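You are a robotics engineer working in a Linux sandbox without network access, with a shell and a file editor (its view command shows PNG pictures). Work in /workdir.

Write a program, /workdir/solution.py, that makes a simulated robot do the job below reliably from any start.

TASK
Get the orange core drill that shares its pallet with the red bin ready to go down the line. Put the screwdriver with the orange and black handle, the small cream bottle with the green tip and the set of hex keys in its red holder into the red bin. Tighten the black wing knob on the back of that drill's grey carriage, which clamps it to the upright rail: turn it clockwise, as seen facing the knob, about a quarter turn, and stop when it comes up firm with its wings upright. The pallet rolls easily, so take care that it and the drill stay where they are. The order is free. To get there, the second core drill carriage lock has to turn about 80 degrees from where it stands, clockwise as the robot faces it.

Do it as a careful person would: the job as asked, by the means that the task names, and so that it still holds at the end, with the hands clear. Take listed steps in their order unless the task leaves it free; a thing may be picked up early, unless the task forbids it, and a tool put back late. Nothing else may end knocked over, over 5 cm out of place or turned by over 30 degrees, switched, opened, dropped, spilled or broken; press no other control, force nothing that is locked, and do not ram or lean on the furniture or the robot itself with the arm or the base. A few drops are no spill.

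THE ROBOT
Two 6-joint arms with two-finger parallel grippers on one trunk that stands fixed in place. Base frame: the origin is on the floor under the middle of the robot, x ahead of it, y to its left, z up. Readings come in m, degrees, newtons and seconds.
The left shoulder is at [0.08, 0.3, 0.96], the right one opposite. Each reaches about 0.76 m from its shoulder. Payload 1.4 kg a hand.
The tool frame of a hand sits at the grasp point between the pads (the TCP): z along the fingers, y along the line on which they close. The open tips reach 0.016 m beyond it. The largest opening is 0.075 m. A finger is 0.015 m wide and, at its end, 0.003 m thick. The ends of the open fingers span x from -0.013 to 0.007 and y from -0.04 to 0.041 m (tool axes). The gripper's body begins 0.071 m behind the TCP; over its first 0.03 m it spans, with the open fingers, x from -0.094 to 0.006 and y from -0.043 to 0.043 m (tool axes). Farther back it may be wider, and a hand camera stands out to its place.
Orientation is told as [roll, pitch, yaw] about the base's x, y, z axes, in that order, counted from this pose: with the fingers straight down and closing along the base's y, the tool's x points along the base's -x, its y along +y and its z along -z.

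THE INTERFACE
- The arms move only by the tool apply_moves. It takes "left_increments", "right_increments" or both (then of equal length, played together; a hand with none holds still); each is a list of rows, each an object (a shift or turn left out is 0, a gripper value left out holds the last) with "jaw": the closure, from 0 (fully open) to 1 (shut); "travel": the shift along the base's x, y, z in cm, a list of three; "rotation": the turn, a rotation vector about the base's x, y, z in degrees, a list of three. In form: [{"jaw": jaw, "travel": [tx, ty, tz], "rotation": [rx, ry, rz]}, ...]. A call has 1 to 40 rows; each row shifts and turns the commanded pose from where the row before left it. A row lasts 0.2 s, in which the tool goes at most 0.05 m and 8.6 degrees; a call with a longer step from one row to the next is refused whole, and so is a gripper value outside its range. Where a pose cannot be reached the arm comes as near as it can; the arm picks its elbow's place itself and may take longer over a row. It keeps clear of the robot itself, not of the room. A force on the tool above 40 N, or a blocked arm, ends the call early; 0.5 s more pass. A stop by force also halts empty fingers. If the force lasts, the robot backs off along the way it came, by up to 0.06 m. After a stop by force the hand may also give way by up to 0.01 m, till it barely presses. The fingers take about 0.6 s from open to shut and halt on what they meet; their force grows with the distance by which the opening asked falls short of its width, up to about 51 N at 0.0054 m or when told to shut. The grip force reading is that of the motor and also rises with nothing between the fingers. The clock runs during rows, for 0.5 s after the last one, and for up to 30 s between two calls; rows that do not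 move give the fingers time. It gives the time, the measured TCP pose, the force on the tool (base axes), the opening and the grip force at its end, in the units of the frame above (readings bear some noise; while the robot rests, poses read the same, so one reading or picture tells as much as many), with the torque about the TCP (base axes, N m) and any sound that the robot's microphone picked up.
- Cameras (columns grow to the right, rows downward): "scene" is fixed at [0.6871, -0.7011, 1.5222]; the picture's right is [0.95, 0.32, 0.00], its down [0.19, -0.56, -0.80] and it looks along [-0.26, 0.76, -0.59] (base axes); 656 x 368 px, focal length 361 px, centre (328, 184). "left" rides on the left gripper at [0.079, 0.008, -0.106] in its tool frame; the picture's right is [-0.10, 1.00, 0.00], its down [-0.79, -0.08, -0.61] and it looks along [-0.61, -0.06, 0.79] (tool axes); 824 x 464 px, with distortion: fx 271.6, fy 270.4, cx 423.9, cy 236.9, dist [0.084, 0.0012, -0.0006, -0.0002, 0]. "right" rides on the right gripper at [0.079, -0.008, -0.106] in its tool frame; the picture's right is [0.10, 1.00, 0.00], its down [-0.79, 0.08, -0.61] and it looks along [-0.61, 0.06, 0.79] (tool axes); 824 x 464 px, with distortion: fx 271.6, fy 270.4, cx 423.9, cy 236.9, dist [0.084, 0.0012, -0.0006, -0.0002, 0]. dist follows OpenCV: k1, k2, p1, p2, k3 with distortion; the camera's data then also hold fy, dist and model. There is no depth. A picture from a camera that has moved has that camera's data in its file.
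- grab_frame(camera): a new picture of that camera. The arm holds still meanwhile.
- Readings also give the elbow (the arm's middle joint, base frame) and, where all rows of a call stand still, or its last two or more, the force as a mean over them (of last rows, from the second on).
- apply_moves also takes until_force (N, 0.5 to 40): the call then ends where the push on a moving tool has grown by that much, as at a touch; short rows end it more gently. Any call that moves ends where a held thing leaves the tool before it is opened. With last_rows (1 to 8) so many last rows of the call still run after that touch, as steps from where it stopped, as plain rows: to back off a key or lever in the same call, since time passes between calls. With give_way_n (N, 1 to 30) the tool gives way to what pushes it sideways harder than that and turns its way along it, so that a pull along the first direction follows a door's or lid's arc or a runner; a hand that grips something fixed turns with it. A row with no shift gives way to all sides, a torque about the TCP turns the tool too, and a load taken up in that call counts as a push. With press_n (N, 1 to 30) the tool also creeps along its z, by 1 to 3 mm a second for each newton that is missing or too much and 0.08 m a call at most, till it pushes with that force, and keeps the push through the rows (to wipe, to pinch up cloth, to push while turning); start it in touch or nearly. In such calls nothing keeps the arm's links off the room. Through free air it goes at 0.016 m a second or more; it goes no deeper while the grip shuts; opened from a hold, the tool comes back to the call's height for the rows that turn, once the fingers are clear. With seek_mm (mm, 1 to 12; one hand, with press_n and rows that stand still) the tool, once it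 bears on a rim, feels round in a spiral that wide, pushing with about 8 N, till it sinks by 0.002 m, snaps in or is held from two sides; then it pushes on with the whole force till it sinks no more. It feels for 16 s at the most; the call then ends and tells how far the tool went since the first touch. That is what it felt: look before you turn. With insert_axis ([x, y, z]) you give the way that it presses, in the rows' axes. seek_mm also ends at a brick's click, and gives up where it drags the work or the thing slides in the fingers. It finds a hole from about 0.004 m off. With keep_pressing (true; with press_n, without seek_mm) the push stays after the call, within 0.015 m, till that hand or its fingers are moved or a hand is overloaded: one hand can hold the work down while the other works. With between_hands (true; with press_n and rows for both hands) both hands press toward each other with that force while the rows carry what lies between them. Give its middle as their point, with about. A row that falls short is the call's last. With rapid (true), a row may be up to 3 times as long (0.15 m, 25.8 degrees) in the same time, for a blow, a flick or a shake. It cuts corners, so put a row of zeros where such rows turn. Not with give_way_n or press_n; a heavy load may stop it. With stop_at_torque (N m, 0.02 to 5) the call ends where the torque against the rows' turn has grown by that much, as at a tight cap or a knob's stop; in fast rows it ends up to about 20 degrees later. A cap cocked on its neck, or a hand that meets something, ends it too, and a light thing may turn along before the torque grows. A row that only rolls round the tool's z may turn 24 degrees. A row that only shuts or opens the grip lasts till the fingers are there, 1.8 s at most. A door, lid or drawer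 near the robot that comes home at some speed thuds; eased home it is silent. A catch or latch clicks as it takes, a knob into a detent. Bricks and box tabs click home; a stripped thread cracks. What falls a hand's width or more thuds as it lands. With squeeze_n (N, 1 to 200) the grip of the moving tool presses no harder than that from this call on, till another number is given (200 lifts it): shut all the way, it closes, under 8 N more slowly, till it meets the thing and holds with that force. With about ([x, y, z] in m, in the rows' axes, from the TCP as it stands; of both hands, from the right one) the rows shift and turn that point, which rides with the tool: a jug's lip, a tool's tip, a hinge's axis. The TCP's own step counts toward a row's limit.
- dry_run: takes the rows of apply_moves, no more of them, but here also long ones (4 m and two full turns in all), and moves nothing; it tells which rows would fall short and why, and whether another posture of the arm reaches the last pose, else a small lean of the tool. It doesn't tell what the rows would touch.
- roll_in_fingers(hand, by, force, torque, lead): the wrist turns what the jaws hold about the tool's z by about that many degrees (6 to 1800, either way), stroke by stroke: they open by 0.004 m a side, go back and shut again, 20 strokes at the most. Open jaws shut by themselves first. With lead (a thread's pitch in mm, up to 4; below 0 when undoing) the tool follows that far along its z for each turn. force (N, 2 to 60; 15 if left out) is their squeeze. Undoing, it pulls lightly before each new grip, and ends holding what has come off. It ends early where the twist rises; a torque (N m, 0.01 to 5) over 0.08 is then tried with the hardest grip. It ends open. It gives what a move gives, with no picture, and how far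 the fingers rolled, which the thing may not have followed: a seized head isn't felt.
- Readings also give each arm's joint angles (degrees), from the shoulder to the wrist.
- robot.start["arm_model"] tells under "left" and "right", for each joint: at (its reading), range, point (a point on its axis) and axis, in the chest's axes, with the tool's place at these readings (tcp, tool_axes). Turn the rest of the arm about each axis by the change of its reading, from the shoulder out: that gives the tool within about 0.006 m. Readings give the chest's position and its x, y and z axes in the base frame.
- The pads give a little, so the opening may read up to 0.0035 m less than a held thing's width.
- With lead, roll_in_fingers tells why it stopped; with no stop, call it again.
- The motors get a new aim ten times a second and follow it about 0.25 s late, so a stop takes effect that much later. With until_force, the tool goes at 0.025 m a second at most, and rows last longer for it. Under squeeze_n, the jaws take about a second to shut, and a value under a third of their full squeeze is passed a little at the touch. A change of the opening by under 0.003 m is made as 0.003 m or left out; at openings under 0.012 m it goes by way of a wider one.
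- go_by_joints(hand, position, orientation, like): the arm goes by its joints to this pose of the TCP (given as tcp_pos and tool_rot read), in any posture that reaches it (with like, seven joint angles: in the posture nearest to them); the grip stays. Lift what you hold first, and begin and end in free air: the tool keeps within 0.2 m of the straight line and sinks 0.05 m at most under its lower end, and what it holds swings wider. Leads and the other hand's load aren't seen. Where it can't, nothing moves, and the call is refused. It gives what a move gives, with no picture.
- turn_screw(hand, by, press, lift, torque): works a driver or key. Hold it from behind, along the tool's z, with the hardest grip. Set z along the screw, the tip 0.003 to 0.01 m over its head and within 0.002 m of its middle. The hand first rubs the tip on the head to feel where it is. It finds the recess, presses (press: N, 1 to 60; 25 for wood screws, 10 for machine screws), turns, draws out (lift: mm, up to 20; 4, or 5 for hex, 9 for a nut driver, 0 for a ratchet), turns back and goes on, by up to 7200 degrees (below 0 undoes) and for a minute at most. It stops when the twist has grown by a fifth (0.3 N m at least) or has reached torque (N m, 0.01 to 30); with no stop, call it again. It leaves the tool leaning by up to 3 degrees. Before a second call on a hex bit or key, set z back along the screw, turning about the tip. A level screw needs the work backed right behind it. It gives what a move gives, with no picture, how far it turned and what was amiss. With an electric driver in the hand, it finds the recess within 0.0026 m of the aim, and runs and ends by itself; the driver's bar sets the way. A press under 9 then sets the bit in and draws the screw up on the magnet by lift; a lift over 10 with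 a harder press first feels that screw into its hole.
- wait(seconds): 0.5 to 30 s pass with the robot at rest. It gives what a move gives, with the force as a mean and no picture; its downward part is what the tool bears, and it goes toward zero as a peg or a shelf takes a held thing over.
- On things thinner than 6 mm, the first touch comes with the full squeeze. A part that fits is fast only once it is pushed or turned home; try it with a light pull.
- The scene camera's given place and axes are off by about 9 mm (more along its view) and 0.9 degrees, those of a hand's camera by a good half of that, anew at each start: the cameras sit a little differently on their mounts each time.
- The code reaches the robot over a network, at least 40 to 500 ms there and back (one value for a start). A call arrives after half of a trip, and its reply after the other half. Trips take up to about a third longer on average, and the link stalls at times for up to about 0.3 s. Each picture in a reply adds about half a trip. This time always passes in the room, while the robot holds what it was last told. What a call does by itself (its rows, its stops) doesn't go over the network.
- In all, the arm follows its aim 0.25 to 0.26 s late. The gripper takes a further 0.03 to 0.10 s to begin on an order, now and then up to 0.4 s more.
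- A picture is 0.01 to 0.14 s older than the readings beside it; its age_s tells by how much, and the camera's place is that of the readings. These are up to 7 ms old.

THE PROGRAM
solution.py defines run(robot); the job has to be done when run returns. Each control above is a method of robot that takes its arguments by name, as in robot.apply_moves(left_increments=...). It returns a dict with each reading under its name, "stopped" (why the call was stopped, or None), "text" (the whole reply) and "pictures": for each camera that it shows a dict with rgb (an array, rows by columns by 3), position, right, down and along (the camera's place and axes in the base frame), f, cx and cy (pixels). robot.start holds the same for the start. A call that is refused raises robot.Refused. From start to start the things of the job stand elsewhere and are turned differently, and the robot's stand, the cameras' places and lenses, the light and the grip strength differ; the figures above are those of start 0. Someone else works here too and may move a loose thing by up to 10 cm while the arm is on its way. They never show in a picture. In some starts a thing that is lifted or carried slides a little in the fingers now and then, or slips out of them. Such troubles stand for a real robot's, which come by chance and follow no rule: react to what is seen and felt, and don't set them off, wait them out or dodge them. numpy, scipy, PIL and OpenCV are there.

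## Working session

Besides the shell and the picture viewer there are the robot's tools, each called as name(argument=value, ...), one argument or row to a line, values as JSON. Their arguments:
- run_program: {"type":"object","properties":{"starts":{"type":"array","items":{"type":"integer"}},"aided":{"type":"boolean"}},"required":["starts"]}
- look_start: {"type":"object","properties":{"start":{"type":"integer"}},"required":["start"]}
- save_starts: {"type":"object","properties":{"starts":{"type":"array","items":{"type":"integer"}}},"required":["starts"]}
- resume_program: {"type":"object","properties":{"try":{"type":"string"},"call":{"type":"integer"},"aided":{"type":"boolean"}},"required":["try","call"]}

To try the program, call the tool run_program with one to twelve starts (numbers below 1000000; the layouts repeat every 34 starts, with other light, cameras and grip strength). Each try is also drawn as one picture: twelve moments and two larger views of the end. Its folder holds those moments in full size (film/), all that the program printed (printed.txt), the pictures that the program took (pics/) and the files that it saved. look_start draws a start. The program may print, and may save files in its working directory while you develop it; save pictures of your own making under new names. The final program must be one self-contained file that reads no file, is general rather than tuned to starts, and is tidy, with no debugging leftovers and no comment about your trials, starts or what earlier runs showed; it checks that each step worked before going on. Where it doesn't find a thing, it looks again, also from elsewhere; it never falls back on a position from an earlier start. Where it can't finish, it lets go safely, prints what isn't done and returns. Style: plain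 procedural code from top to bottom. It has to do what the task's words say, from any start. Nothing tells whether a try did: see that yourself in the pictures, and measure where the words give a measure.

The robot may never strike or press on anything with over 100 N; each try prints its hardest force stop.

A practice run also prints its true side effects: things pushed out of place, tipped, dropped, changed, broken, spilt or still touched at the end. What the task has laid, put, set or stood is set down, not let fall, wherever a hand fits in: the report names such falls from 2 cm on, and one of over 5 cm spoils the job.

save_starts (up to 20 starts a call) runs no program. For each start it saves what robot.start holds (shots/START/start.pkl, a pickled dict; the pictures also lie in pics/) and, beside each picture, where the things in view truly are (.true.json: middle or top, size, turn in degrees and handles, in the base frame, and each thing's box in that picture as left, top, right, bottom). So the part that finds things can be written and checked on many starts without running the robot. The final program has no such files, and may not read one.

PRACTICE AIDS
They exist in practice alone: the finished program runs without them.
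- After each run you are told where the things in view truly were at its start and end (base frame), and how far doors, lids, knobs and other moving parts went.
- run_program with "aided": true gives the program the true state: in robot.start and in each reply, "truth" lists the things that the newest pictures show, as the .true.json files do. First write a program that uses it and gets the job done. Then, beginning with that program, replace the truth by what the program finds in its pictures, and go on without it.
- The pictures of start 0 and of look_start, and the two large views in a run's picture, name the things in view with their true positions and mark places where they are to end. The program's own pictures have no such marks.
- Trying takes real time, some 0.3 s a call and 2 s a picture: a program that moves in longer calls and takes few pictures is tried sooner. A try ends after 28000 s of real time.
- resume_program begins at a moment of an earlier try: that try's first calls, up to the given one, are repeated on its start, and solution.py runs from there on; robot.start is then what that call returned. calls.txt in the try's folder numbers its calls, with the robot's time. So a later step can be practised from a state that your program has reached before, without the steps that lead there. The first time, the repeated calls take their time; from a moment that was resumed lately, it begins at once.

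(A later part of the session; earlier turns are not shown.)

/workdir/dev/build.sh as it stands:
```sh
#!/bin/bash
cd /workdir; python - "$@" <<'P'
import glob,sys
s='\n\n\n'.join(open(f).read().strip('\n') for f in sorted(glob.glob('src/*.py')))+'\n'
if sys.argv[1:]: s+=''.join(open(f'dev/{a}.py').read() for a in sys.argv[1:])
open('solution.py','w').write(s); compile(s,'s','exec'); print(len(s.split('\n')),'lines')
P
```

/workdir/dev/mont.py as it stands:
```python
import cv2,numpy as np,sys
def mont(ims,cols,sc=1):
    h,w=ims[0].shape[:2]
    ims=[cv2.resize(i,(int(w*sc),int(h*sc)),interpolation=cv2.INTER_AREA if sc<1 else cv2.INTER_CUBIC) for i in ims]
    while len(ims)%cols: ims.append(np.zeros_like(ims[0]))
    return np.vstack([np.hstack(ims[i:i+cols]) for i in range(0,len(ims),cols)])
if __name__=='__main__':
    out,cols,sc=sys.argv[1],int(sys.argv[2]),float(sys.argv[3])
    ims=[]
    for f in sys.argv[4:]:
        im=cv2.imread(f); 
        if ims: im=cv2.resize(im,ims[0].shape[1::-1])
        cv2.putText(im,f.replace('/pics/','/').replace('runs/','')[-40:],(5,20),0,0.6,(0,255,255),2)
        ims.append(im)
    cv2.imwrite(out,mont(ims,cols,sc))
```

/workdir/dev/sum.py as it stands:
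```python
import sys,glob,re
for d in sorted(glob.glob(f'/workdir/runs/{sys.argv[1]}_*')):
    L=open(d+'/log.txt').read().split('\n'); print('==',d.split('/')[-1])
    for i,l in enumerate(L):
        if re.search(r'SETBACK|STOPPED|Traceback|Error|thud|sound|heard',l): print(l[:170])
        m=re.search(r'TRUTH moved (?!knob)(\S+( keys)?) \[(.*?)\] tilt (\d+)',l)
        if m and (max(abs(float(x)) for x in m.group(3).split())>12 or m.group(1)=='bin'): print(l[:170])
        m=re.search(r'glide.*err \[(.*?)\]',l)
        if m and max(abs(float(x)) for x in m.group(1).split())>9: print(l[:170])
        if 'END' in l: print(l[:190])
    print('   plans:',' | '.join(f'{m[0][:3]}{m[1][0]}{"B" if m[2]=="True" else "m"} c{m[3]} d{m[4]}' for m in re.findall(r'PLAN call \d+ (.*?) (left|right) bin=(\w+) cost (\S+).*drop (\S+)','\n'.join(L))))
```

View /workdir/runs/026_start2023/film.png

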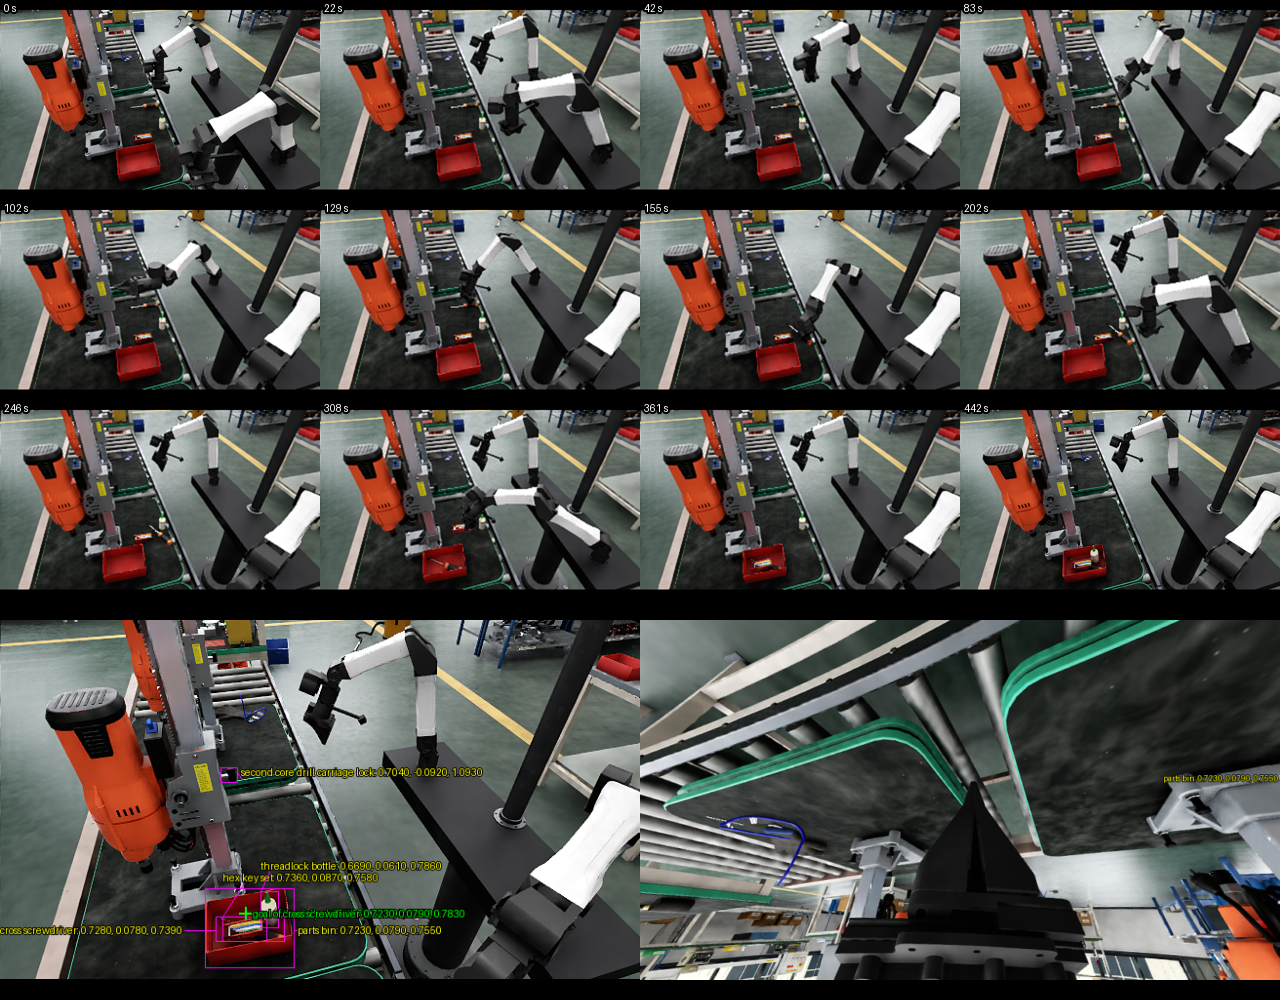

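run_program(
  starts=[2030,2031,2032,2033,2034,2035,2036,2037,2038,2039],
)

```text
start 2030: the program ran to its end; ended at 254 s after 117 calls; force stops 0; side effects: none; picture: runs/027_start2030/film.png
truly, at the start (base frame, m): hex key set middle [0.52, -0.01, 0.734], turned 0.0 degrees; parts bin middle [0.48, 0.16, 0.755], turned 95.0 degrees; threadlock bottle middle [0.57, -0.101, 0.782], turned 111.0 degrees; cross screwdriver middle [0.521, -0.232, 0.735], turned -135.0 degrees; second core drill carriage lock middle [0.654, -0.042, 1.094], turned to 90.0 degrees (shut 0.0, open 180.0); conveyor roller middle [0.745, -0.265, 0.637], turned to -0.0 degrees (shut 0.0, open 360.0); conveyor roller middle [0.745, 0.235, 0.637], turned to -0.0 degrees (shut 0.0, open 360.0); conveyor roller middle [0.745, 0.362, 0.637], turned to -0.0 degrees (shut 0.0, open 360.0); conveyor roller middle [0.745, -0.39, 0.637], turned to 0.0 degrees (shut 0.0, open 360.0); core drill middle [0.77, -0.04, 1.13], turned 1.0 degrees
truly, at the end (base frame, m): hex key set middle [0.433, 0.157, 0.746], turned -112.0 degrees; parts bin middle [0.48, 0.16, 0.755], turned 95.0 degrees; threadlock bottle middle [0.533, 0.193, 0.786], turned -143.0 degrees; cross screwdriver middle [0.483, 0.162, 0.739], turned 153.0 degrees; second core drill carriage lock middle [0.654, -0.042, 1.093], turned to 180.0 degrees (shut 0.0, open 180.0); third core drill carriage lock middle [0.684, 0.619, 1.09], turned to 0.0 degrees (shut 0.0, open 180.0); core drill middle [0.8, 0.615, 1.13], turned -2.0 degrees
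truly, parts that move: second core drill carriage lock turns from 0 (shut) to 180 (open) degrees: 90 at the start, 90 to 180 on the way, 180 at the end; conveyor roller turns from 0 (shut) to 360 (open) degrees: -0 at the start, -0.4 to -0 on the way, -0.4 at the end; conveyor roller turns from 0 (shut) to 360 (open) degrees: -0 at the start, -0.4 to -0 on the way, -0.3 at the end; conveyor roller turns from 0 (shut) to 360 (open) degrees: -0 at the start, -0 to -0 on the way, -0 at the end; conveyor roller turns from 0 (shut) to 360 (open) degrees: 0 at the start, 0 to 0 on the way, 0 at the end; second core drill feed shaft turns from 0 (shut) to 360 (open) degrees: 1.3 at the start, 1.3 to 2.2 on the way, 2.2 at the end; second core drill switch turns from -25 (shut) to 25 (open) degrees: -25 at the start, -25 to -25 on the way, -25 at the end; second core drill carriage slides from 0 (shut) to 256 (open) mm: -0.3 at the start, -0.5 to -0.3 on the way, -0.5 at the end

start 2031: the program ran to its end; ended at 368 s after 165 calls; force stops 0; side effects: none; picture: runs/027_start2031/film.png
truly, at the start (base frame, m): hex key set middle [0.57, 0.04, 0.734], turned 0.0 degrees; parts bin middle [0.574, 0.209, 0.755], turned 34.0 degrees; threadlock bottle middle [0.471, 0.046, 0.782], turned 157.0 degrees; cross screwdriver middle [0.581, -0.205, 0.735], turned 97.0 degrees; second core drill carriage lock middle [0.704, 0.008, 1.094], turned to 90.0 degrees (shut 0.0, open 180.0)
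truly, at the end (base frame, m): hex key set middle [0.641, 0.191, 0.738], turned -56.0 degrees; parts bin middle [0.673, 0.195, 0.755], turned 44.0 degrees; threadlock bottle middle [0.723, 0.181, 0.786], turned 145.0 degrees; cross screwdriver middle [0.68, 0.194, 0.739], turned -78.0 degrees; second core drill carriage lock middle [0.704, 0.008, 1.093], turned to 180.0 degrees (shut 0.0, open 180.0)
truly, parts that move: second core drill carriage lock turns from 0 (shut) to 180 (open) degrees: 90 at the start, 90 to 180 on the way, 180 at the end; second core drill feed shaft turns from 0 (shut) to 360 (open) degrees: 1.3 at the start, 1.3 to 2.2 on the way, 2.2 at the end; second core drill switch turns from -25 (shut) to 25 (open) degrees: -25 at the start, -25 to -25 on the way, -25 at the end; second core drill carriage slides from 0 (shut) to 256 (open) mm: -0.3 at the start, -0.5 to -0.3 on the way, -0.5 at the end; second pallet turntable turns from 0 (shut) to 360 (open) degrees: -0 at the start, -0 to -0 on the way, -0 at the end; conveyor roller turns from 0 (shut) to 360 (open) degrees: -0 at the start, -0 to -0 on the way, -0 at the end; second core drill water valve turns from 0 (shut) to 80 (open) degrees: 0 at the start, 0 to 0.1 on the way, 0.1 at the end; third core drill carriage lock turns from 0 (shut) to 180 (open) degrees: 0 at the start, 0 to 0 on the way, 0 at the end
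Trying again: the place of the bin has changed.

start 2032: the program ran to its end; ended at 257 s after 117 calls; force stops 0; side effects: none; picture: runs/027_start2032/film.png
truly, at the start (base frame, m): hex key set middle [0.564, -0.048, 0.734], turned -107.0 degrees; parts bin middle [0.512, 0.136, 0.755], turned -170.0 degrees; threadlock bottle middle [0.666, -0.026, 0.782], turned -46.0 degrees; cross screwdriver middle [0.559, -0.218, 0.735], turned -12.0 degrees; second core drill carriage lock middle [0.704, -0.042, 1.094], turned to 90.0 degrees (shut 0.0, open 180.0)
truly, at the end (base frame, m): hex key set middle [0.514, 0.178, 0.747], turned -148.0 degrees; parts bin middle [0.512, 0.137, 0.755], turned -170.0 degrees; threadlock bottle middle [0.5, 0.098, 0.786], turned -59.0 degrees; cross screwdriver middle [0.517, 0.142, 0.739], turned 130.0 degrees; second core drill carriage lock middle [0.704, -0.041, 1.093], turned to 180.0 degrees (shut 0.0, open 180.0)
truly, parts that move: second core drill carriage lock turns from 0 (shut) to 180 (open) degrees: 90 at the start, 90 to 180 on the way, 180 at the end; second core drill feed shaft turns from 0 (shut) to 360 (open) degrees: 1.3 at the start, 1.3 to 2.3 on the way, 2.3 at the end; second core drill switch turns from -25 (shut) to 25 (open) degrees: -25 at the start, -25 to -25 on the way, -25 at the end; second core drill carriage slides from 0 (shut) to 256 (open) mm: -0.3 at the start, -0.5 to -0.3 on the way, -0.5 at the end; second core drill water valve turns from 0 (shut) to 80 (open) degrees: 0 at the start, 0 to 0 on the way, 0 at the end; second pallet turntable turns from 0 (shut) to 360 (open) degrees: -0 at the start, -0.1 to -0 on the way, -0 at the end; third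 core drill carriage lock turns from 0 (shut) to 180 (open) degrees: 0 at the start, 0 to 0 on the way, 0 at the end; conveyor roller turns from 0 (shut) to 360 (open) degrees: -0 at the start, -0 to 1.2 on the way, 1.2 at the end

start 2033: the program ran to its end; ended at 401 s after 157 calls; force stops 0; side effects: none; picture: runs/027_start2033/film.png
truly, at the start (base frame, m): hex key set middle [0.557, -0.015, 0.734], turned 83.0 degrees; parts bin middle [0.538, 0.185, 0.755], turned -104.0 degrees; threadlock bottle middle [0.441, -0.124, 0.782], turned -80.0 degrees; cross screwdriver middle [0.581, -0.233, 0.735], turned 49.0 degrees; second core drill carriage lock middle [0.654, -0.042, 1.094], turned to 90.0 degrees (shut 0.0, open 180.0); conveyor roller middle [0.745, -0.265, 0.637], turned to -0.0 degrees (shut 0.0, open 360.0); conveyor roller middle [0.745, 0.362, 0.637], turned to -0.0 degrees (shut 0.0, open 360.0); conveyor roller middle [0.745, 0.235, 0.637], turned to -0.0 degrees (shut 0.0, open 360.0); conveyor roller middle [0.745, -0.39, 0.637], turned to 0.0 degrees (shut 0.0, open 360.0); core drill middle [0.77, -0.04, 1.13], turned 1.0 degrees
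truly, at the end (base frame, m): hex key set middle [0.514, 0.222, 0.738], turned -3.0 degrees; parts bin middle [0.538, 0.184, 0.755], turned -104.0 degrees; threadlock bottle middle [0.582, 0.15, 0.786], turned -110.0 degrees; cross screwdriver middle [0.54, 0.179, 0.739], turned 18.0 degrees; second core drill carriage lock middle [0.654, -0.043, 1.093], turned to 180.0 degrees (shut 0.0, open 180.0)
truly, parts that move: second core drill carriage lock turns from 0 (shut) to 180 (open) degrees: 90 at the start, 90 to 180 on the way, 180 at the end; conveyor roller turns from 0 (shut) to 360 (open) degrees: -0 at the start, -1.1 to -0 on the way, -1 at the end; conveyor roller turns from 0 (shut) to 360 (open) degrees: -0 at the start, -0 to -0 on the way, -0 at the end; conveyor roller turns from 0 (shut) to 360 (open) degrees: -0 at the start, -1 to -0 on the way, -1 at the end; conveyor roller turns from 0 (shut) to 360 (open) degrees: 0 at the start, 0 to 0 on the way, 0 at the end; second core drill feed shaft turns from 0 (shut) to 360 (open) degrees: 1.3 at the start, 1.3 to 2.6 on the way, 2.6 at the end; second core drill carriage slides from 0 (shut) to 256 (open) mm: -0.3 at the start, -0.6 to -0.3 on the way, -0.6 at the end; second core drill switch turns from -25 (shut) to 25 (open) degrees: -25 at the start, -25 to -25 on the way, -25 at the end

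start 2034: the program ran to its end; ended at 390 s after 175 calls; force stops 0; side effects: none; picture: runs/027_start2034/film.png
truly, at the start (base frame, m): hex key set middle [0.576, -0.008, 0.734], turned -173.0 degrees; parts bin middle [0.507, 0.154, 0.755], turned 93.0 degrees; threadlock bottle middle [0.45, -0.018, 0.782], turned -3.0 degrees; cross screwdriver middle [0.502, -0.176, 0.735], turned -127.0 degrees; second core drill carriage lock middle [0.654, 0.008, 1.094], turned to 90.0 degrees (shut 0.0, open 180.0); conveyor roller middle [0.745, 0.285, 0.637], turned to -0.0 degrees (shut 0.0, open 360.0); conveyor roller middle [0.745, -0.34, 0.637], turned to 0.0 degrees (shut 0.0, open 360.0); conveyor roller middle [0.745, -0.215, 0.637], turned to -0.0 degrees (shut 0.0, open 360.0); conveyor roller middle [0.745, 0.412, 0.637], turned to -0.0 degrees (shut 0.0, open 360.0); conveyor roller middle [0.745, 0.16, 0.637], turned to -0.0 degrees (shut 0.0, open 360.0)
truly, at the end (base frame, m): hex key set middle [0.49, 0.139, 0.738], turned 167.0 degrees; parts bin middle [0.507, 0.155, 0.755], turned 93.0 degrees; threadlock bottle middle [0.571, 0.182, 0.786], turned 64.0 degrees; cross screwdriver middle [0.51, 0.167, 0.739], turned -23.0 degrees; second core drill carriage lock middle [0.654, 0.009, 1.093], turned to 179.8 degrees (shut 0.0, open 180.0); core drill middle [0.8, 0.665, 1.13], turned -2.0 degrees
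truly, parts that move: second core drill carriage lock turns from 0 (shut) to 180 (open) degrees: 90 at the start, 90 to 180 on the way, 179.8 at the end; conveyor roller turns from 0 (shut) to 360 (open) degrees: -0 at the start, -0 to 2.7 on the way, 2.6 at the end; conveyor roller turns from 0 (shut) to 360 (open) degrees: 0 at the start, 0 to 0 on the way, 0 at the end; conveyor roller turns from 0 (shut) to 360 (open) degrees: -0 at the start, -0 to 2.7 on the way, 2.6 at the end; conveyor roller turns from 0 (shut) to 360 (open) degrees: -0 at the start, -0 to -0 on the way, -0 at the end; conveyor roller turns from 0 (shut) to 360 (open) degrees: -0 at the start, -0 to 2.7 on the way, 2.6 at the end; second core drill feed shaft turns from 0 (shut) to 360 (open) degrees: 1.3 at the start, 1.3 to 2.3 on the way, 2.3 at the end; second core drill carriage slides from 0 (shut) to 256 (open) mm: -0.3 at the start, -0.6 to -0.3 on the way, -0.6 at the end
Trying again: the place of the hex keys has changed.

start 2035: the program ran to its end; ended at 498 s after 208 calls; force stops 0; side effects: none; picture: runs/027_start2035/film.png
truly, at the start (base frame, m): hex key set middle [0.496, -0.025, 0.734], turned 92.0 degrees; parts bin middle [0.55, 0.232, 0.755], turned -73.0 degrees; threadlock bottle middle [0.481, -0.156, 0.782], turned 123.0 degrees; cross screwdriver middle [0.572, -0.22, 0.735], turned 98.0 degrees; second core drill carriage lock middle [0.704, 0.008, 1.094], turned to 90.0 degrees (shut 0.0, open 180.0)
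truly, at the end (base frame, m): hex key set middle [0.514, 0.221, 0.746], turned 74.0 degrees; parts bin middle [0.55, 0.231, 0.755], turned -73.0 degrees; threadlock bottle middle [0.596, 0.264, 0.786], turned 110.0 degrees; cross screwdriver middle [0.553, 0.233, 0.739], turned 167.0 degrees; second core drill carriage lock middle [0.704, 0.007, 1.093], turned to 180.0 degrees (shut 0.0, open 180.0)
truly, parts that move: second core drill carriage lock turns from 0 (shut) to 180 (open) degrees: 90 at the start, 90 to 180 on the way, 180 at the end; second core drill feed shaft turns from 0 (shut) to 360 (open) degrees: 1.3 at the start, 1.3 to 2.6 on the way, 2.6 at the end; second core drill switch turns from -25 (shut) to 25 (open) degrees: -25 at the start, -25 to -25 on the way, -25 at the end; second core drill carriage slides from 0 (shut) to 256 (open) mm: -0.3 at the start, -0.6 to -0.3 on the way, -0.6 at the end; second core drill water valve turns from 0 (shut) to 80 (open) degrees: 0 at the start, 0 to 0.1 on the way, 0.1 at the end; second pallet turntable turns from 0 (shut) to 360 (open) degrees: -0 at the start, -0 to -0 on the way, 0 at the end; conveyor roller turns from 0 (shut) to 360 (open) degrees: -0 at the start, -0 to -0 on the way, -0 at the end; third core drill carriage lock turns from 0 (shut) to 180 (open) degrees: 0 at the start, 0 to 0 on the way, 0 at the end
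Trying again: the screwdriver slipped out.
Trying again: the hex keys slipped out.

start 2036: the program ran to its end; ended at 350 s after 140 calls; force stops 0; side effects: none; picture: runs/027_start2036/film.png
truly, at the start (base frame, m): hex key set middle [0.596, -0.075, 0.734], turned -5.0 degrees; parts bin middle [0.516, 0.05, 0.755], turned -96.0 degrees; threadlock bottle middle [0.503, -0.094, 0.782], turned -112.0 degrees; cross screwdriver middle [0.546, -0.286, 0.735], turned 48.0 degrees; second core drill carriage lock middle [0.704, -0.092, 1.094], turned to 90.0 degrees (shut 0.0, open 180.0)
truly, at the end (base frame, m): hex key set middle [0.551, 0.053, 0.747], turned 47.0 degrees; parts bin middle [0.516, 0.05, 0.755], turned -96.0 degrees; threadlock bottle middle [0.467, 0.037, 0.786], turned 148.0 degrees; cross screwdriver middle [0.52, 0.051, 0.739], turned -40.0 degrees; second core drill carriage lock middle [0.704, -0.092, 1.093], turned to 180.0 degrees (shut 0.0, open 180.0)
truly, parts that move: second core drill carriage lock turns from 0 (shut) to 180 (open) degrees: 90 at the start, 90 to 180 on the way, 180 at the end; second core drill feed shaft turns from 0 (shut) to 360 (open) degrees: 1.3 at the start, 1.3 to 2.4 on the way, 2.4 at the end; second core drill switch turns from -25 (shut) to 25 (open) degrees: -25 at the start, -25 to -25 on the way, -25 at the end; second core drill carriage slides from 0 (shut) to 256 (open) mm: -0.3 at the start, -0.6 to -0.3 on the way, -0.6 at the end; conveyor roller turns from 0 (shut) to 360 (open) degrees: -0 at the start, -0 to 0.1 on the way, 0.1 at the end; conveyor roller turns from 0 (shut) to 360 (open) degrees: -0 at the start, -0 to 0.1 on the way, 0.1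 at the end; second pallet turntable turns from 0 (shut) to 360 (open) degrees: -0 at the start, -0 to -0 on the way, 0 at the end; third core drill carriage lock turns from 0 (shut) to 180 (open) degrees: 0 at the start, 0 to 0 on the way, 0 at the end
Trying again: no spot for the bottle was found.
Trying again: no spot for the bottle was found.
Trying again: no spot for the bottle was found.
Trying again: no spot for the bottle was found.
Trying again: no spot for the bottle was found.
Trying again: no spot for the bottle was found.
Trying again: no spot for the bottle was found.
Not done: putting the bottle into the bin.

start 2037: the program ran to its end; ended at 495 s after 186 calls; force stops 0; side effects: none; picture: runs/027_start2037/film.png
truly, at the start (base frame, m): hex key set middle [0.538, -0.026, 0.734], turned 99.0 degrees; parts bin middle [0.452, 0.191, 0.755], turned 96.0 degrees; threadlock bottle middle [0.469, 0.01, 0.782], turned 72.0 degrees; cross screwdriver middle [0.465, -0.233, 0.735], turned -8.0 degrees; second core drill carriage lock middle [0.604, 0.008, 1.094], turned to 90.0 degrees (shut 0.0, open 180.0); conveyor roller middle [0.695, 0.285, 0.637], turned to -0.0 degrees (shut 0.0, open 360.0); conveyor roller middle [0.695, -0.34, 0.637], turned to 0.0 degrees (shut 0.0, open 360.0); conveyor roller middle [0.695, -0.215, 0.637], turned to -0.0 degrees (shut 0.0, open 360.0); conveyor roller middle [0.695, 0.412, 0.637], turned to -0.0 degrees (shut 0.0, open 360.0); conveyor roller middle [0.695, 0.16, 0.637], turned to -0.0 degrees (shut 0.0, open 360.0); conveyor roller middle [0.695, -0.465, 0.637], turned to 0.0 degrees (shut 0.0, open 360.0); core drill middle [0.72, 0.01, 1.13], turned 1.0 degrees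; conveyor roller middle [0.695, -0.09, 0.637], turned to -0.0 degrees (shut 0.0, open 360.0)
truly, at the end (base frame, m): hex key set middle [0.485, 0.206, 0.748], turned 64.0 degrees; parts bin middle [0.452, 0.191, 0.755], turned 96.0 degrees; threadlock bottle middle [0.404, 0.162, 0.786], turned -65.0 degrees; cross screwdriver middle [0.457, 0.2, 0.739], turned -22.0 degrees; second core drill carriage lock middle [0.604, 0.008, 1.093], turned to 179.5 degrees (shut 0.0, open 180.0); conveyor roller middle [0.695, -0.465, 0.637], turned to 0.0 degrees (shut 0.0, open 360.0); third pallet turntable middle [0.695, 0.652, 0.708], turned to -0.0 degrees (shut 0.0, open 360.0); first core drill carriage lock middle [0.604, -0.795, 1.09], turned to 0.0 degrees (shut 0.0, open 180.0); conveyor roller middle [0.695, -0.34, 0.637], turned to 0.0 degrees (shut 0.0, open 360.0)
truly, parts that move: second core drill carriage lock turns from 0 (shut) to 180 (open) degrees: 90 at the start, 90 to 180 on the way, 179.5 at the end; conveyor roller turns from 0 (shut) to 360 (open) degrees: -0 at the start, -0 to 0.4 on the way, 0.2 at the end; conveyor roller turns from 0 (shut) to 360 (open) degrees: 0 at the start, 0 to 0 on the way, 0 at the end; conveyor roller turns from 0 (shut) to 360 (open) degrees: -0 at the start, -0 to 0.4 on the way, 0.2 at the end; conveyor roller turns from 0 (shut) to 360 (open) degrees: -0 at the start, -0 to -0 on the way, -0 at the end; conveyor roller turns from 0 (shut) to 360 (open) degrees: -0 at the start, -0 to 0.5 on the way, 0.2 at the end; conveyor roller turns from 0 (shut) to 360 (open) degrees: 0 at the start, 0 to 0 on the way, 0 at the end; conveyor roller turns from 0 (shut) to 360 (open) degrees: -0 at the start, -0 to 0.4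 on the way, 0.1 at the end
Trying again: the screwdriver slipped out.
Trying again: the place of the hex keys has changed.

start 2038: the program ran to its end; ended at 254 s after 115 calls; force stops 0; side effects: none; picture: runs/027_start2038/film.png
truly, at the start (base frame, m): hex key set middle [0.6, -0.054, 0.734], turned 156.0 degrees; parts bin middle [0.505, 0.119, 0.755], turned -79.0 degrees; threadlock bottle middle [0.438, -0.095, 0.782], turned -11.0 degrees; cross screwdriver middle [0.54, -0.187, 0.735], turned 174.0 degrees; second core drill carriage lock middle [0.654, -0.042, 1.094], turned to 90.0 degrees (shut 0.0, open 180.0); conveyor roller middle [0.745, -0.265, 0.637], turned to -0.0 degrees (shut 0.0, open 360.0); conveyor roller middle [0.745, 0.362, 0.637], turned to -0.0 degrees (shut 0.0, open 360.0); conveyor roller middle [0.745, 0.235, 0.637], turned to -0.0 degrees (shut 0.0, open 360.0); conveyor roller middle [0.745, -0.39, 0.637], turned to 0.0 degrees (shut 0.0, open 360.0); core drill middle [0.77, -0.04, 1.13], turned 1.0 degrees
truly, at the end (base frame, m): hex key set middle [0.456, 0.11, 0.744], turned 85.0 degrees; parts bin middle [0.505, 0.119, 0.755], turned -79.0 degrees; threadlock bottle middle [0.511, 0.084, 0.786], turned -57.0 degrees; cross screwdriver middle [0.51, 0.127, 0.739], turned 158.0 degrees; second core drill carriage lock middle [0.654, -0.042, 1.093], turned to 180.0 degrees (shut 0.0, open 180.0)
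truly, parts that move: second core drill carriage lock turns from 0 (shut) to 180 (open) degrees: 90 at the start, 89.9 to 180 on the way, 180 at the end; conveyor roller turns from 0 (shut) to 360 (open) degrees: -0 at the start, -0 to 0.1 on the way, -0 at the end; conveyor roller turns from 0 (shut) to 360 (open) degrees: -0 at the start, -0 to -0 on the way, -0 at the end; conveyor roller turns from 0 (shut) to 360 (open) degrees: -0 at the start, -0 to 0.1 on the way, -0 at the end; conveyor roller turns from 0 (shut) to 360 (open) degrees: 0 at the start, 0 to 0 on the way, 0 at the end; second core drill feed shaft turns from 0 (shut) to 360 (open) degrees: 1.3 at the start, 1.3 to 2.2 on the way, 2.2 at the end; second core drill switch turns from -25 (shut) to 25 (open) degrees: -25 at the start, -25 to -25 on the way, -25 at the end; second core drill carriage slides from 0 (shut) to 256 (open) mm: -0.3 at the start, -0.5 to -0.3 on the way, -0.5 at the end

start 2039: the program ran to its end; ended at 417 s after 168 calls; force stops 0; side effects: none; picture: runs/027_start2039/film.png
truly, at the start (base frame, m): hex key set middle [0.568, -0.103, 0.734], turned -92.0 degrees; parts bin middle [0.592, 0.082, 0.755], turned -93.0 degrees; threadlock bottle middle [0.514, -0.083, 0.782], turned -176.0 degrees; cross screwdriver middle [0.462, -0.234, 0.735], turned 122.0 degrees; second core drill carriage lock middle [0.654, -0.092, 1.094], turned to 90.0 degrees (shut 0.0, open 180.0); core drill middle [0.77, -0.09, 1.13], turned 1.0 degrees; conveyor roller middle [0.745, -0.315, 0.637], turned to -0.0 degrees (shut 0.0, open 360.0); conveyor roller middle [0.745, 0.312, 0.637], turned to -0.0 degrees (shut 0.0, open 360.0); second pallet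 turntable middle [0.745, -0.11, 0.708], turned to -0.0 degrees (shut 0.0, open 360.0); conveyor roller middle [0.745, -0.19, 0.637], turned to -0.0 degrees (shut 0.0, open 360.0); conveyor roller middle [0.745, 0.185, 0.637], turned to -0.0 degrees (shut 0.0, open 360.0); conveyor roller middle [0.745, 0.437, 0.637], turned to -0.0 degrees (shut 0.0, open 360.0); conveyor roller middle [0.745, -0.44, 0.637], turned to 0.0 degrees (shut 0.0, open 360.0); line pallet middle [0.745, -0.11, 0.672], turned 0.0 degrees
truly, at the end (base frame, m): hex key set middle [0.63, 0.087, 0.747], turned -128.0 degrees; parts bin middle [0.592, 0.082, 0.755], turned -93.0 degrees; threadlock bottle middle [0.552, 0.063, 0.786], turned -158.0 degrees; cross screwdriver middle [0.593, 0.075, 0.739], turned -38.0 degrees; second core drill carriage lock middle [0.654, -0.092, 1.093], turned to 180.0 degrees (shut 0.0, open 180.0); core drill middle [0.8, 0.565, 1.13], turned -2.0 degrees; third pallet turntable middle [0.745, 0.552, 0.708], turned to -0.0 degrees (shut 0.0, open 360.0)
truly, parts that move: second core drill carriage lock turns from 0 (shut) to 180 (open) degrees: 90 at the start, 90 to 180 on the way, 180 at the end; conveyor roller turns from 0 (shut) to 360 (open) degrees: -0 at the start, -0 to 0.2 on the way, 0.2 at the end; conveyor roller turns from 0 (shut) to 360 (open) degrees: -0 at the start, -0 to -0 on the way, -0 at the end; second pallet turntable turns from 0 (shut) to 360 (open) degrees: -0 at the start, -0.1 to -0 on the way, -0.1 at the end; conveyor roller turns from 0 (shut) to 360 (open) degrees: -0 at the start, -0 to 0.2 on the way, 0.2 at the end; conveyor roller turns from 0 (shut) to 360 (open) degrees: -0 at the start, -0 to 0.2 on the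 way, 0.2 at the end; conveyor roller turns from 0 (shut) to 360 (open) degrees: -0 at the start, -0 to -0 on the way, -0 at the end; conveyor roller turns from 0 (shut) to 360 (open) degrees: 0 at the start, 0 to 0 on the way, 0 at the end
Trying again: the place of the screwdriver has changed.
```

```bash
cd /workdir; tail -42 runs/027_start2036/calls.txt | cut -c1-150 | tr '\n' ';'; echo; ls runs/027_start2036/pics/*.png | tail -22 | xargs -n1 basename | tr '\n' ' '; cd runs/027_start2036/pics; python - <<'E'
import json,glob
for f in sorted(glob.glob('*.json'))[-16:]:
    d=json.load(open(f)); print(f,d['position'],[round(x,2) for x in d['along']])
E
python ../../../dev/mont.py /workdir/out/m.jpg 2 1.0 $(ls *.png | tail -15 | sed -n '1p;3p;4p;5p;7p;15p')
```

```text
99 242.6 s apply_moves;100 243.9 s apply_moves;101 245.2 s apply_moves;102 247.6 s apply_moves;103 249.8 s apply_moves;104 256.3 s apply_moves;105 256.8 s grab_frame;106 260.2 s apply_moves;107 261.6 s apply_moves;108 262.9 s apply_moves;109 265.8 s apply_moves;110 267.2 s apply_moves;111 268.5 s apply_moves;112 270.5 s apply_moves;113 272.7 s apply_moves;114 274.3 s apply_moves;115 274.7 s grab_frame;116 279.9 s go_by_joints;117 284.7 s apply_moves;118 286.2 s apply_moves;119 291.9 s apply_moves;120 292.3 s grab_frame;121 296.2 s apply_moves;122 296.6 s grab_frame;123 299.6 s apply_moves;124 300.8 s apply_moves;125 302.3 s apply_moves;126 305.0 s apply_moves;127 307.1 s apply_moves;128 314.0 s apply_moves;129 314.4 s grab_frame;130 316.7 s grab_frame;131 319.4 s grab_frame;132 322.0 s grab_frame;133 325.4 s grab_frame;134 329.8 s grab_frame;135 332.1 s grab_frame;136 339.5 s apply_moves;137 340.8 s apply_moves;138 343.1 s apply_moves;139 344.2 s go_by_joints;140 349.9 s apply_moves;
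069_right.png 073_right.png 075_right.png 083_right.png 094_right.png 098_right.png 100_right.png 109_right.png 117_right.png 120_right.png 122_right.png 131_right.png 142_right.png 148_left.png 150_left.png 158_left.png 159_left.png 160_left.png 162_left.png 163_left.png 164_left.png 165_left.png 100_right.json [0.4595, -0.069, 0.8504] [0.89, -0.01, -0.45]
109_right.json [0.4071, -0.4196, 0.9013] [0.83, 0.32, -0.45]
117_right.json [0.4104, -0.4126, 0.8975] [0.85, 0.3, -0.44]
120_right.json [0.4254, -0.4103, 0.8566] [0.93, 0.34, -0.11]
122_right.json [0.4265, -0.4131, 0.8047] [0.93, 0.34, -0.11]
131_right.json [0.4663, -0.0341, 0.8708] [0.64, 0.77, -0.09]
142_right.json [0.4711, -0.0291, 0.8611] [0.64, 0.77, 0.04]
148_left.json [0.3638, -0.0669, 0.87] [0.96, -0.28, -0.0]
150_left.json [0.3641, -0.0657, 0.8223] [0.96, -0.28, -0.0]
158_left.json [0.5287, 0.1529, 0.8737] [-0.43, -0.9, -0.03]
159_left.json [0.5286, 0.153, 0.8735] [-0.43, -0.9, -0.03]
160_left.json [0.5286, 0.153, 0.8733] [-0.43, -0.9, -0.03]
162_left.json [0.5283, 0.1535, 0.8731] [-0.43, -0.9, -0.03]
163_left.json [0.5282, 0.1536, 0.8729] [-0.43, -0.9, -0.03]
164_left.json [0.5281, 0.1537, 0.8726] [-0.43, -0.9, -0.03]
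165_left.json [0.528, 0.1538, 0.8724] [-0.43, -0.9, -0.03]
```

View /workdir/out/m.jpg

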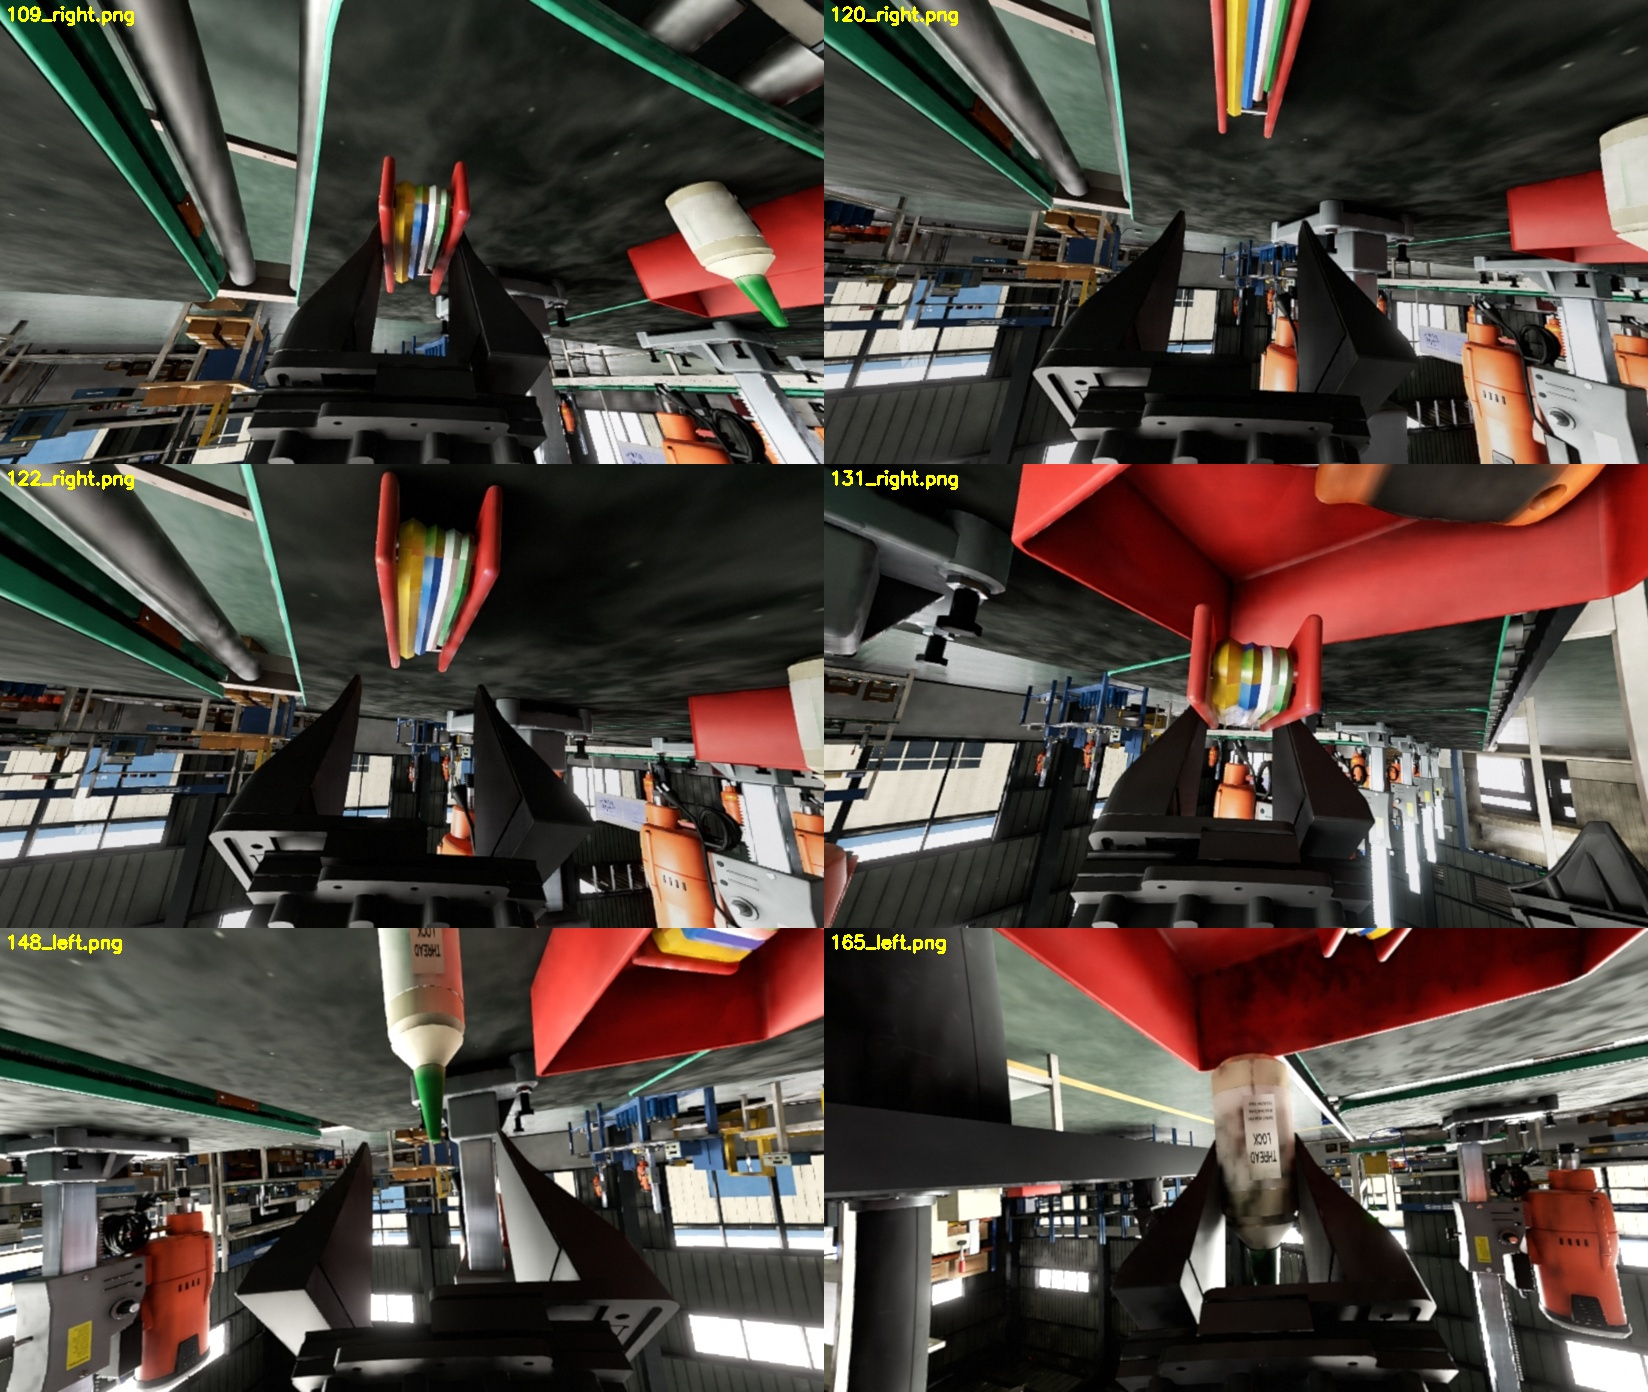

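```bash
cd /workdir; dev/build.sh hook
```

```text
1688 lines
```

run_program(
  starts=[2036],
  aided=true,
)

```text
start 2036: the program ran to its end; ended at 345 s after 137 calls; force stops 0; side effects: none; picture: runs/028_start2036/film.png
truly, at the start (base frame, m): hex key set middle [0.596, -0.075, 0.734], turned -5.0 degrees; parts bin middle [0.516, 0.05, 0.755], turned -96.0 degrees; threadlock bottle middle [0.503, -0.094, 0.782], turned -112.0 degrees; cross screwdriver middle [0.546, -0.286, 0.735], turned 48.0 degrees; second core drill carriage lock middle [0.704, -0.092, 1.094], turned to 90.0 degrees (shut 0.0, open 180.0)
truly, at the end (base frame, m): hex key set middle [0.559, 0.051, 0.747], turned 51.0 degrees; parts bin middle [0.516, 0.05, 0.755], turned -96.0 degrees; threadlock bottle middle [0.467, 0.026, 0.786], turned 152.0 degrees; cross screwdriver middle [0.521, 0.052, 0.739], turned -40.0 degrees; second core drill carriage lock middle [0.704, -0.092, 1.093], turned to 180.0 degrees (shut 0.0, open 180.0)
truly, parts that move: second core drill carriage lock turns from 0 (shut) to 180 (open) degrees: 90 at the start, 90 to 180 on the way, 180 at the end; second core drill feed shaft turns from 0 (shut) to 360 (open) degrees: 1.3 at the start, 1.3 to 2.5 on the way, 2.5 at the end; second core drill switch turns from -25 (shut) to 25 (open) degrees: -25 at the start, -25 to -25 on the way, -25 at the end; second core drill carriage slides from 0 (shut) to 256 (open) mm: -0.3 at the start, -0.6 to -0.3 on the way, -0.6 at the end; conveyor roller turns from 0 (shut) to 360 (open) degrees: -0 at the start, -0 to 0.6 on the way, 0.5 at the end; conveyor roller turns from 0 (shut) to 360 (open) degrees: -0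 at the start, -0 to 0.6 on the way, 0.6 at the end; second pallet turntable turns from 0 (shut) to 360 (open) degrees: -0 at the start, -0.1 to -0 on the way, -0 at the end; third core drill carriage lock turns from 0 (shut) to 180 (open) degrees: 0 at the start, 0 to 0 on the way, 0 at the end
```

```bash
cd /workdir; dev/build.sh; python dev/sum.py 028; sed -n '/PLAN call .* bottle/,$p' runs/028_start2036/log.txt | cut -c1-200 | head -50
```

```text
1594 lines
== 028_start2036
[  345] END bin -17,-2,0 0.5 | knob -20,-3,1 -1.7 | bott -14,-0,-1 | hex  -16,-6,-7 0.7 | scre -22,-4,-3 -0.5 real 1136 cpu 88 views 35
   plans: scrrB c5.9 d1 | scrrB c4.0 d4 | botlm c2.4 d2 | botlm c1.5 d2 | hexrB c11.2 d12 | hexrB c3.8 d12 | botlB c1.7 d2 | botlB c0.8 d2
[  186] PLAN call 74 bottle left bin=False cost 2.4 tilt 53 open 73 spot [667.6 172.5 784. ] drop 2
[  198]   jaw left 73 -> 72.3
[  204] look 23 left links 6 play 0.8: bin -15,-1,0 -0.6 | knob -20,-3,1 -1.7 | bott -17,-4,0 | hex  -16,-3,0 -1.6 | scre -18,-3,-2 -0.6 
[  208]   glide left [483.7 -96.5 811.3] err [ 1.7  1.5 -0.2] 0.4 F [0.3, -1.5, 1.6] w 72.3
[  208] look 24 left links 6 play 0.8: bin -15,-2,0 -0.3 | knob -20,-3,1 -1.7 | bott -17,-4,0 | hex  -17,-3,0 -1.3 | scre -18,-4,-2 -0.3 
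[  215]   glide left [484.1 -97.2 771.3] err [-0.6  0.3 -1.6] 0.2 F [0.6, -1.2, -1.5] w 72.3
[  218]   jaw left 0 -> 37.2
[  220]   glide left [484.5 -97.7 860.5] err [ 0.6 -0.6 -2.8] 0.3 F [-0.4, 0.6, -3.4] w 37.2
[  224] look 25 left links 6 play 0.7: bin -17,-2,0 0.2 | knob -20,-3,1 -1.7 | bott -17,-3,1 | hex  -17,-3,0 -1.3 | scre -20,-4,-2 0.3 grip [-12.5  -0.   -7.5]
[  224] PLAN call 87 bottle left bin=False cost 1.5 tilt 53 open 73 spot [667.6 172.5 784. ] drop 2
[  228]   glide left [666.  172.8 844.5] err [-0.7 -0.3 -1.2] 0.4 F [0.7, 0.1, 1.9] w 37.2
[  232]   glide left [666.  172.8 769.5] err [ 0.2 -0.3 -0.3] 0.1 F [-6.3, 1.8, 2.5] w 37.2
[  234]   jaw left 50 -> 50.2
[  236]   glide left [666.8 172.9 798.3] err [ 0.8 -0.   0.6] 0.2 F [0.7, -0.4, -2.2] w 50.2
[  238]   glide left [667.6 172.8 858.9] err [ 0.1  0.2 -0.4] 0.2 F [-1.3, 0.0, -2.1] w 50.2
[  238] look 26 left links 6 play 1.0: bin -18,-3,0 0.3 | knob -20,-3,1 -1.7 | bott -17,-1,0 | hex  -17,-3,0 -1.3 | scre -21,-4,-2 0.3 
[  238] PLAN call 95 hex keys right bin=True cost 11.2 tilt 38 open 51 spot [536.5  42.9 749.2] drop 12
[  252]   jaw right 51 -> 51.5
[  256] look 27 right links 6 play 0.7: bin -17,-3,0 1.1 | knob -20,-3,1 -1.7 | bott -16,-1,0 | hex  -16,-3,0 -1.5 | scre -20,-5,-2 1.2 
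[  261]   glide right [591.6 -81.9 780.8] err [-2.4 -0.1 -1.8] 0.5 F [-1.4, -0.6, 2.4] w 51.5
[  261] look 28 right links 6 play 0.6: bin -18,-3,0 1.4 | knob -20,-3,1 -1.7 | bott -16,-2,0 | hex  -16,-3,0 -1.4 | scre -21,-5,-2 1.5 
[  266]   glide right [591.6 -79.9 740.9] err [ 1.2 -1.3 -0.2] 0.2 F [4.6, 2.5, -2.0] w 51.5
[  268]   jaw right 0 -> 36.4
[  270]   glide right [593.5 -80.2 831.1] err [ 0.6 -0.9 -2.5] 0.3 F [-0.8, 0.0, -4.9] w 36.1
[  276] look 29 right links 5 play 1.0: bin -16,1,0 0.1 | knob -20,-3,1 -1.7 | bott -16,-2,0 | hex  -16,-2,2 1.7 | scre -20,-1,-2 -1.2 grip [13.4 -0.  -4.7]
[  276] PLAN call 107 hex keys right bin=True cost 3.8 tilt 39 open 51 spot [540.4  45.8 748.8] drop 12
[  280]   glide right [548.8  56.3 828.5] err [ 1.2 -0.   0.6] 0.3 F [2.2, 1.9, 0.4] w 36.1
[  284]   glide right [548.8  56.3 753.5] err [1.7 1.3 3.2] 0.6 F [-1.4, -1.0, 0.1] w 35.9
[  286]    TRUTH moved hex keys [ 2.  1. -4.] tilt 9 
[  286]   jaw right 49 -> 48.9
[  288]   glide right [549.   56.3 781.9] err [-0.4 -1.3 -2.1] 0.4 F [9.2, 5.9, -4.7] w 48.9
[  290]   glide right [548.6  55.  839.8] err [-0.1 -0.8 -1.7] 0.2 F [-0.3, -0.5, -2.5] w 48.9
[  290] look 30 right links 4 play 1.0: bin -14,2,0 0.0 | knob -20,-3,1 -1.7 | bott -14,-2,0 | hex  -13,-1,-7 0.2 | scre -18,1,-3 -1.0 
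[  290] PLAN call 115 bottle left bin=True cost 1.7 tilt 53 open 72 spot [455.9  32.  787. ] drop 2
[  300]   jaw left 72 -> 72.0
[  304] look 31 left links 6 play 0.9: bin -17,2,0 0.3 | knob -20,-3,1 -1.7 | bott -17,-2,0 | hex  -17,-2,-7 0.5 | scre -22,0,-3 -0.7 
[  308]   glide left [663.9 172.6 811.7] err [-0.9 -0.7 -0.3] 0.2 F [-1.9, 0.6, 2.1] w 72.0
[  308] look 32 left links 4 play 0.5: bin -20,0,0 0.6 | knob -20,-3,1 -1.7 | bott -19,-2,0 | hex  -20,-3,-7 0.8 | scre -25,-1,-3 -0.4 
[  311]   glide left [662.6 173.  771.7] err [-0.7 -0.3 -0.4] 0.1 F [-0.3, 0.9, 2.8] w 72.0
[  314]   jaw left 0 -> 36.9
[  316]   glide left [661.2 173.4 859.1] err [-0.7 -0.1 -1.8] 0.2 F [-0.4, -0.7, -3.4] w 36.9
[  322] look 33 left links 0 play 0.0: bin -18,-2,0 0.4 | knob -20,-3,1 -1.7 | bott -16,-0,2 | hex  -17,-6,-7 0.6 | scre -22,-4,-3 -0.7 grip [-14.    0.   -6.3]
[  322] PLAN call 126 bottle left bin=True cost 0.8 tilt 53 open 72 spot [452.3  28.5 787. ] drop 2
[  328]   glide left [453.4  31.7 847. ] err [-1.2 -0.8 -0.3] 0.2 F [0.9, 1.1, -2.9] w 36.9
[  332]   glide left [453.4  31.7 772. ] err [ 0.5 -1.3  1.3] 0.3 F [1.7, -0.8, 2.9] w 36.9
[  334]   jaw left 50 -> 49.9
[  336]   glide left [453.4  30.5 802.1] err [1.8 0.2 0.5] 0.3 F [0.8, 0.1, -1.5] w 49.9
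[  338]   glide left [455.2  30.7 862.6] err [ 0.2 -0.6 -1.1] 0.1 F [-1.5, 0.7, -1.9] w 49.9
[  338] look 34 left links 0 play 0.0: bin -17,-2,0 0.5 | knob -20,-3,1 -1.7 | bott -14,-0,-1 | hex  -16,-6,-7 0.7 | scre -22,-4,-3 -0.5 
[  345] END bin -17,-2,0 0.5 | knob -20,-3,1 -1.7 | bott -14,-0,-1 | hex  -16,-6,-7 0.7 | scre -22,-4,-3 -0.5 real 1136 cpu 88 views 35
```

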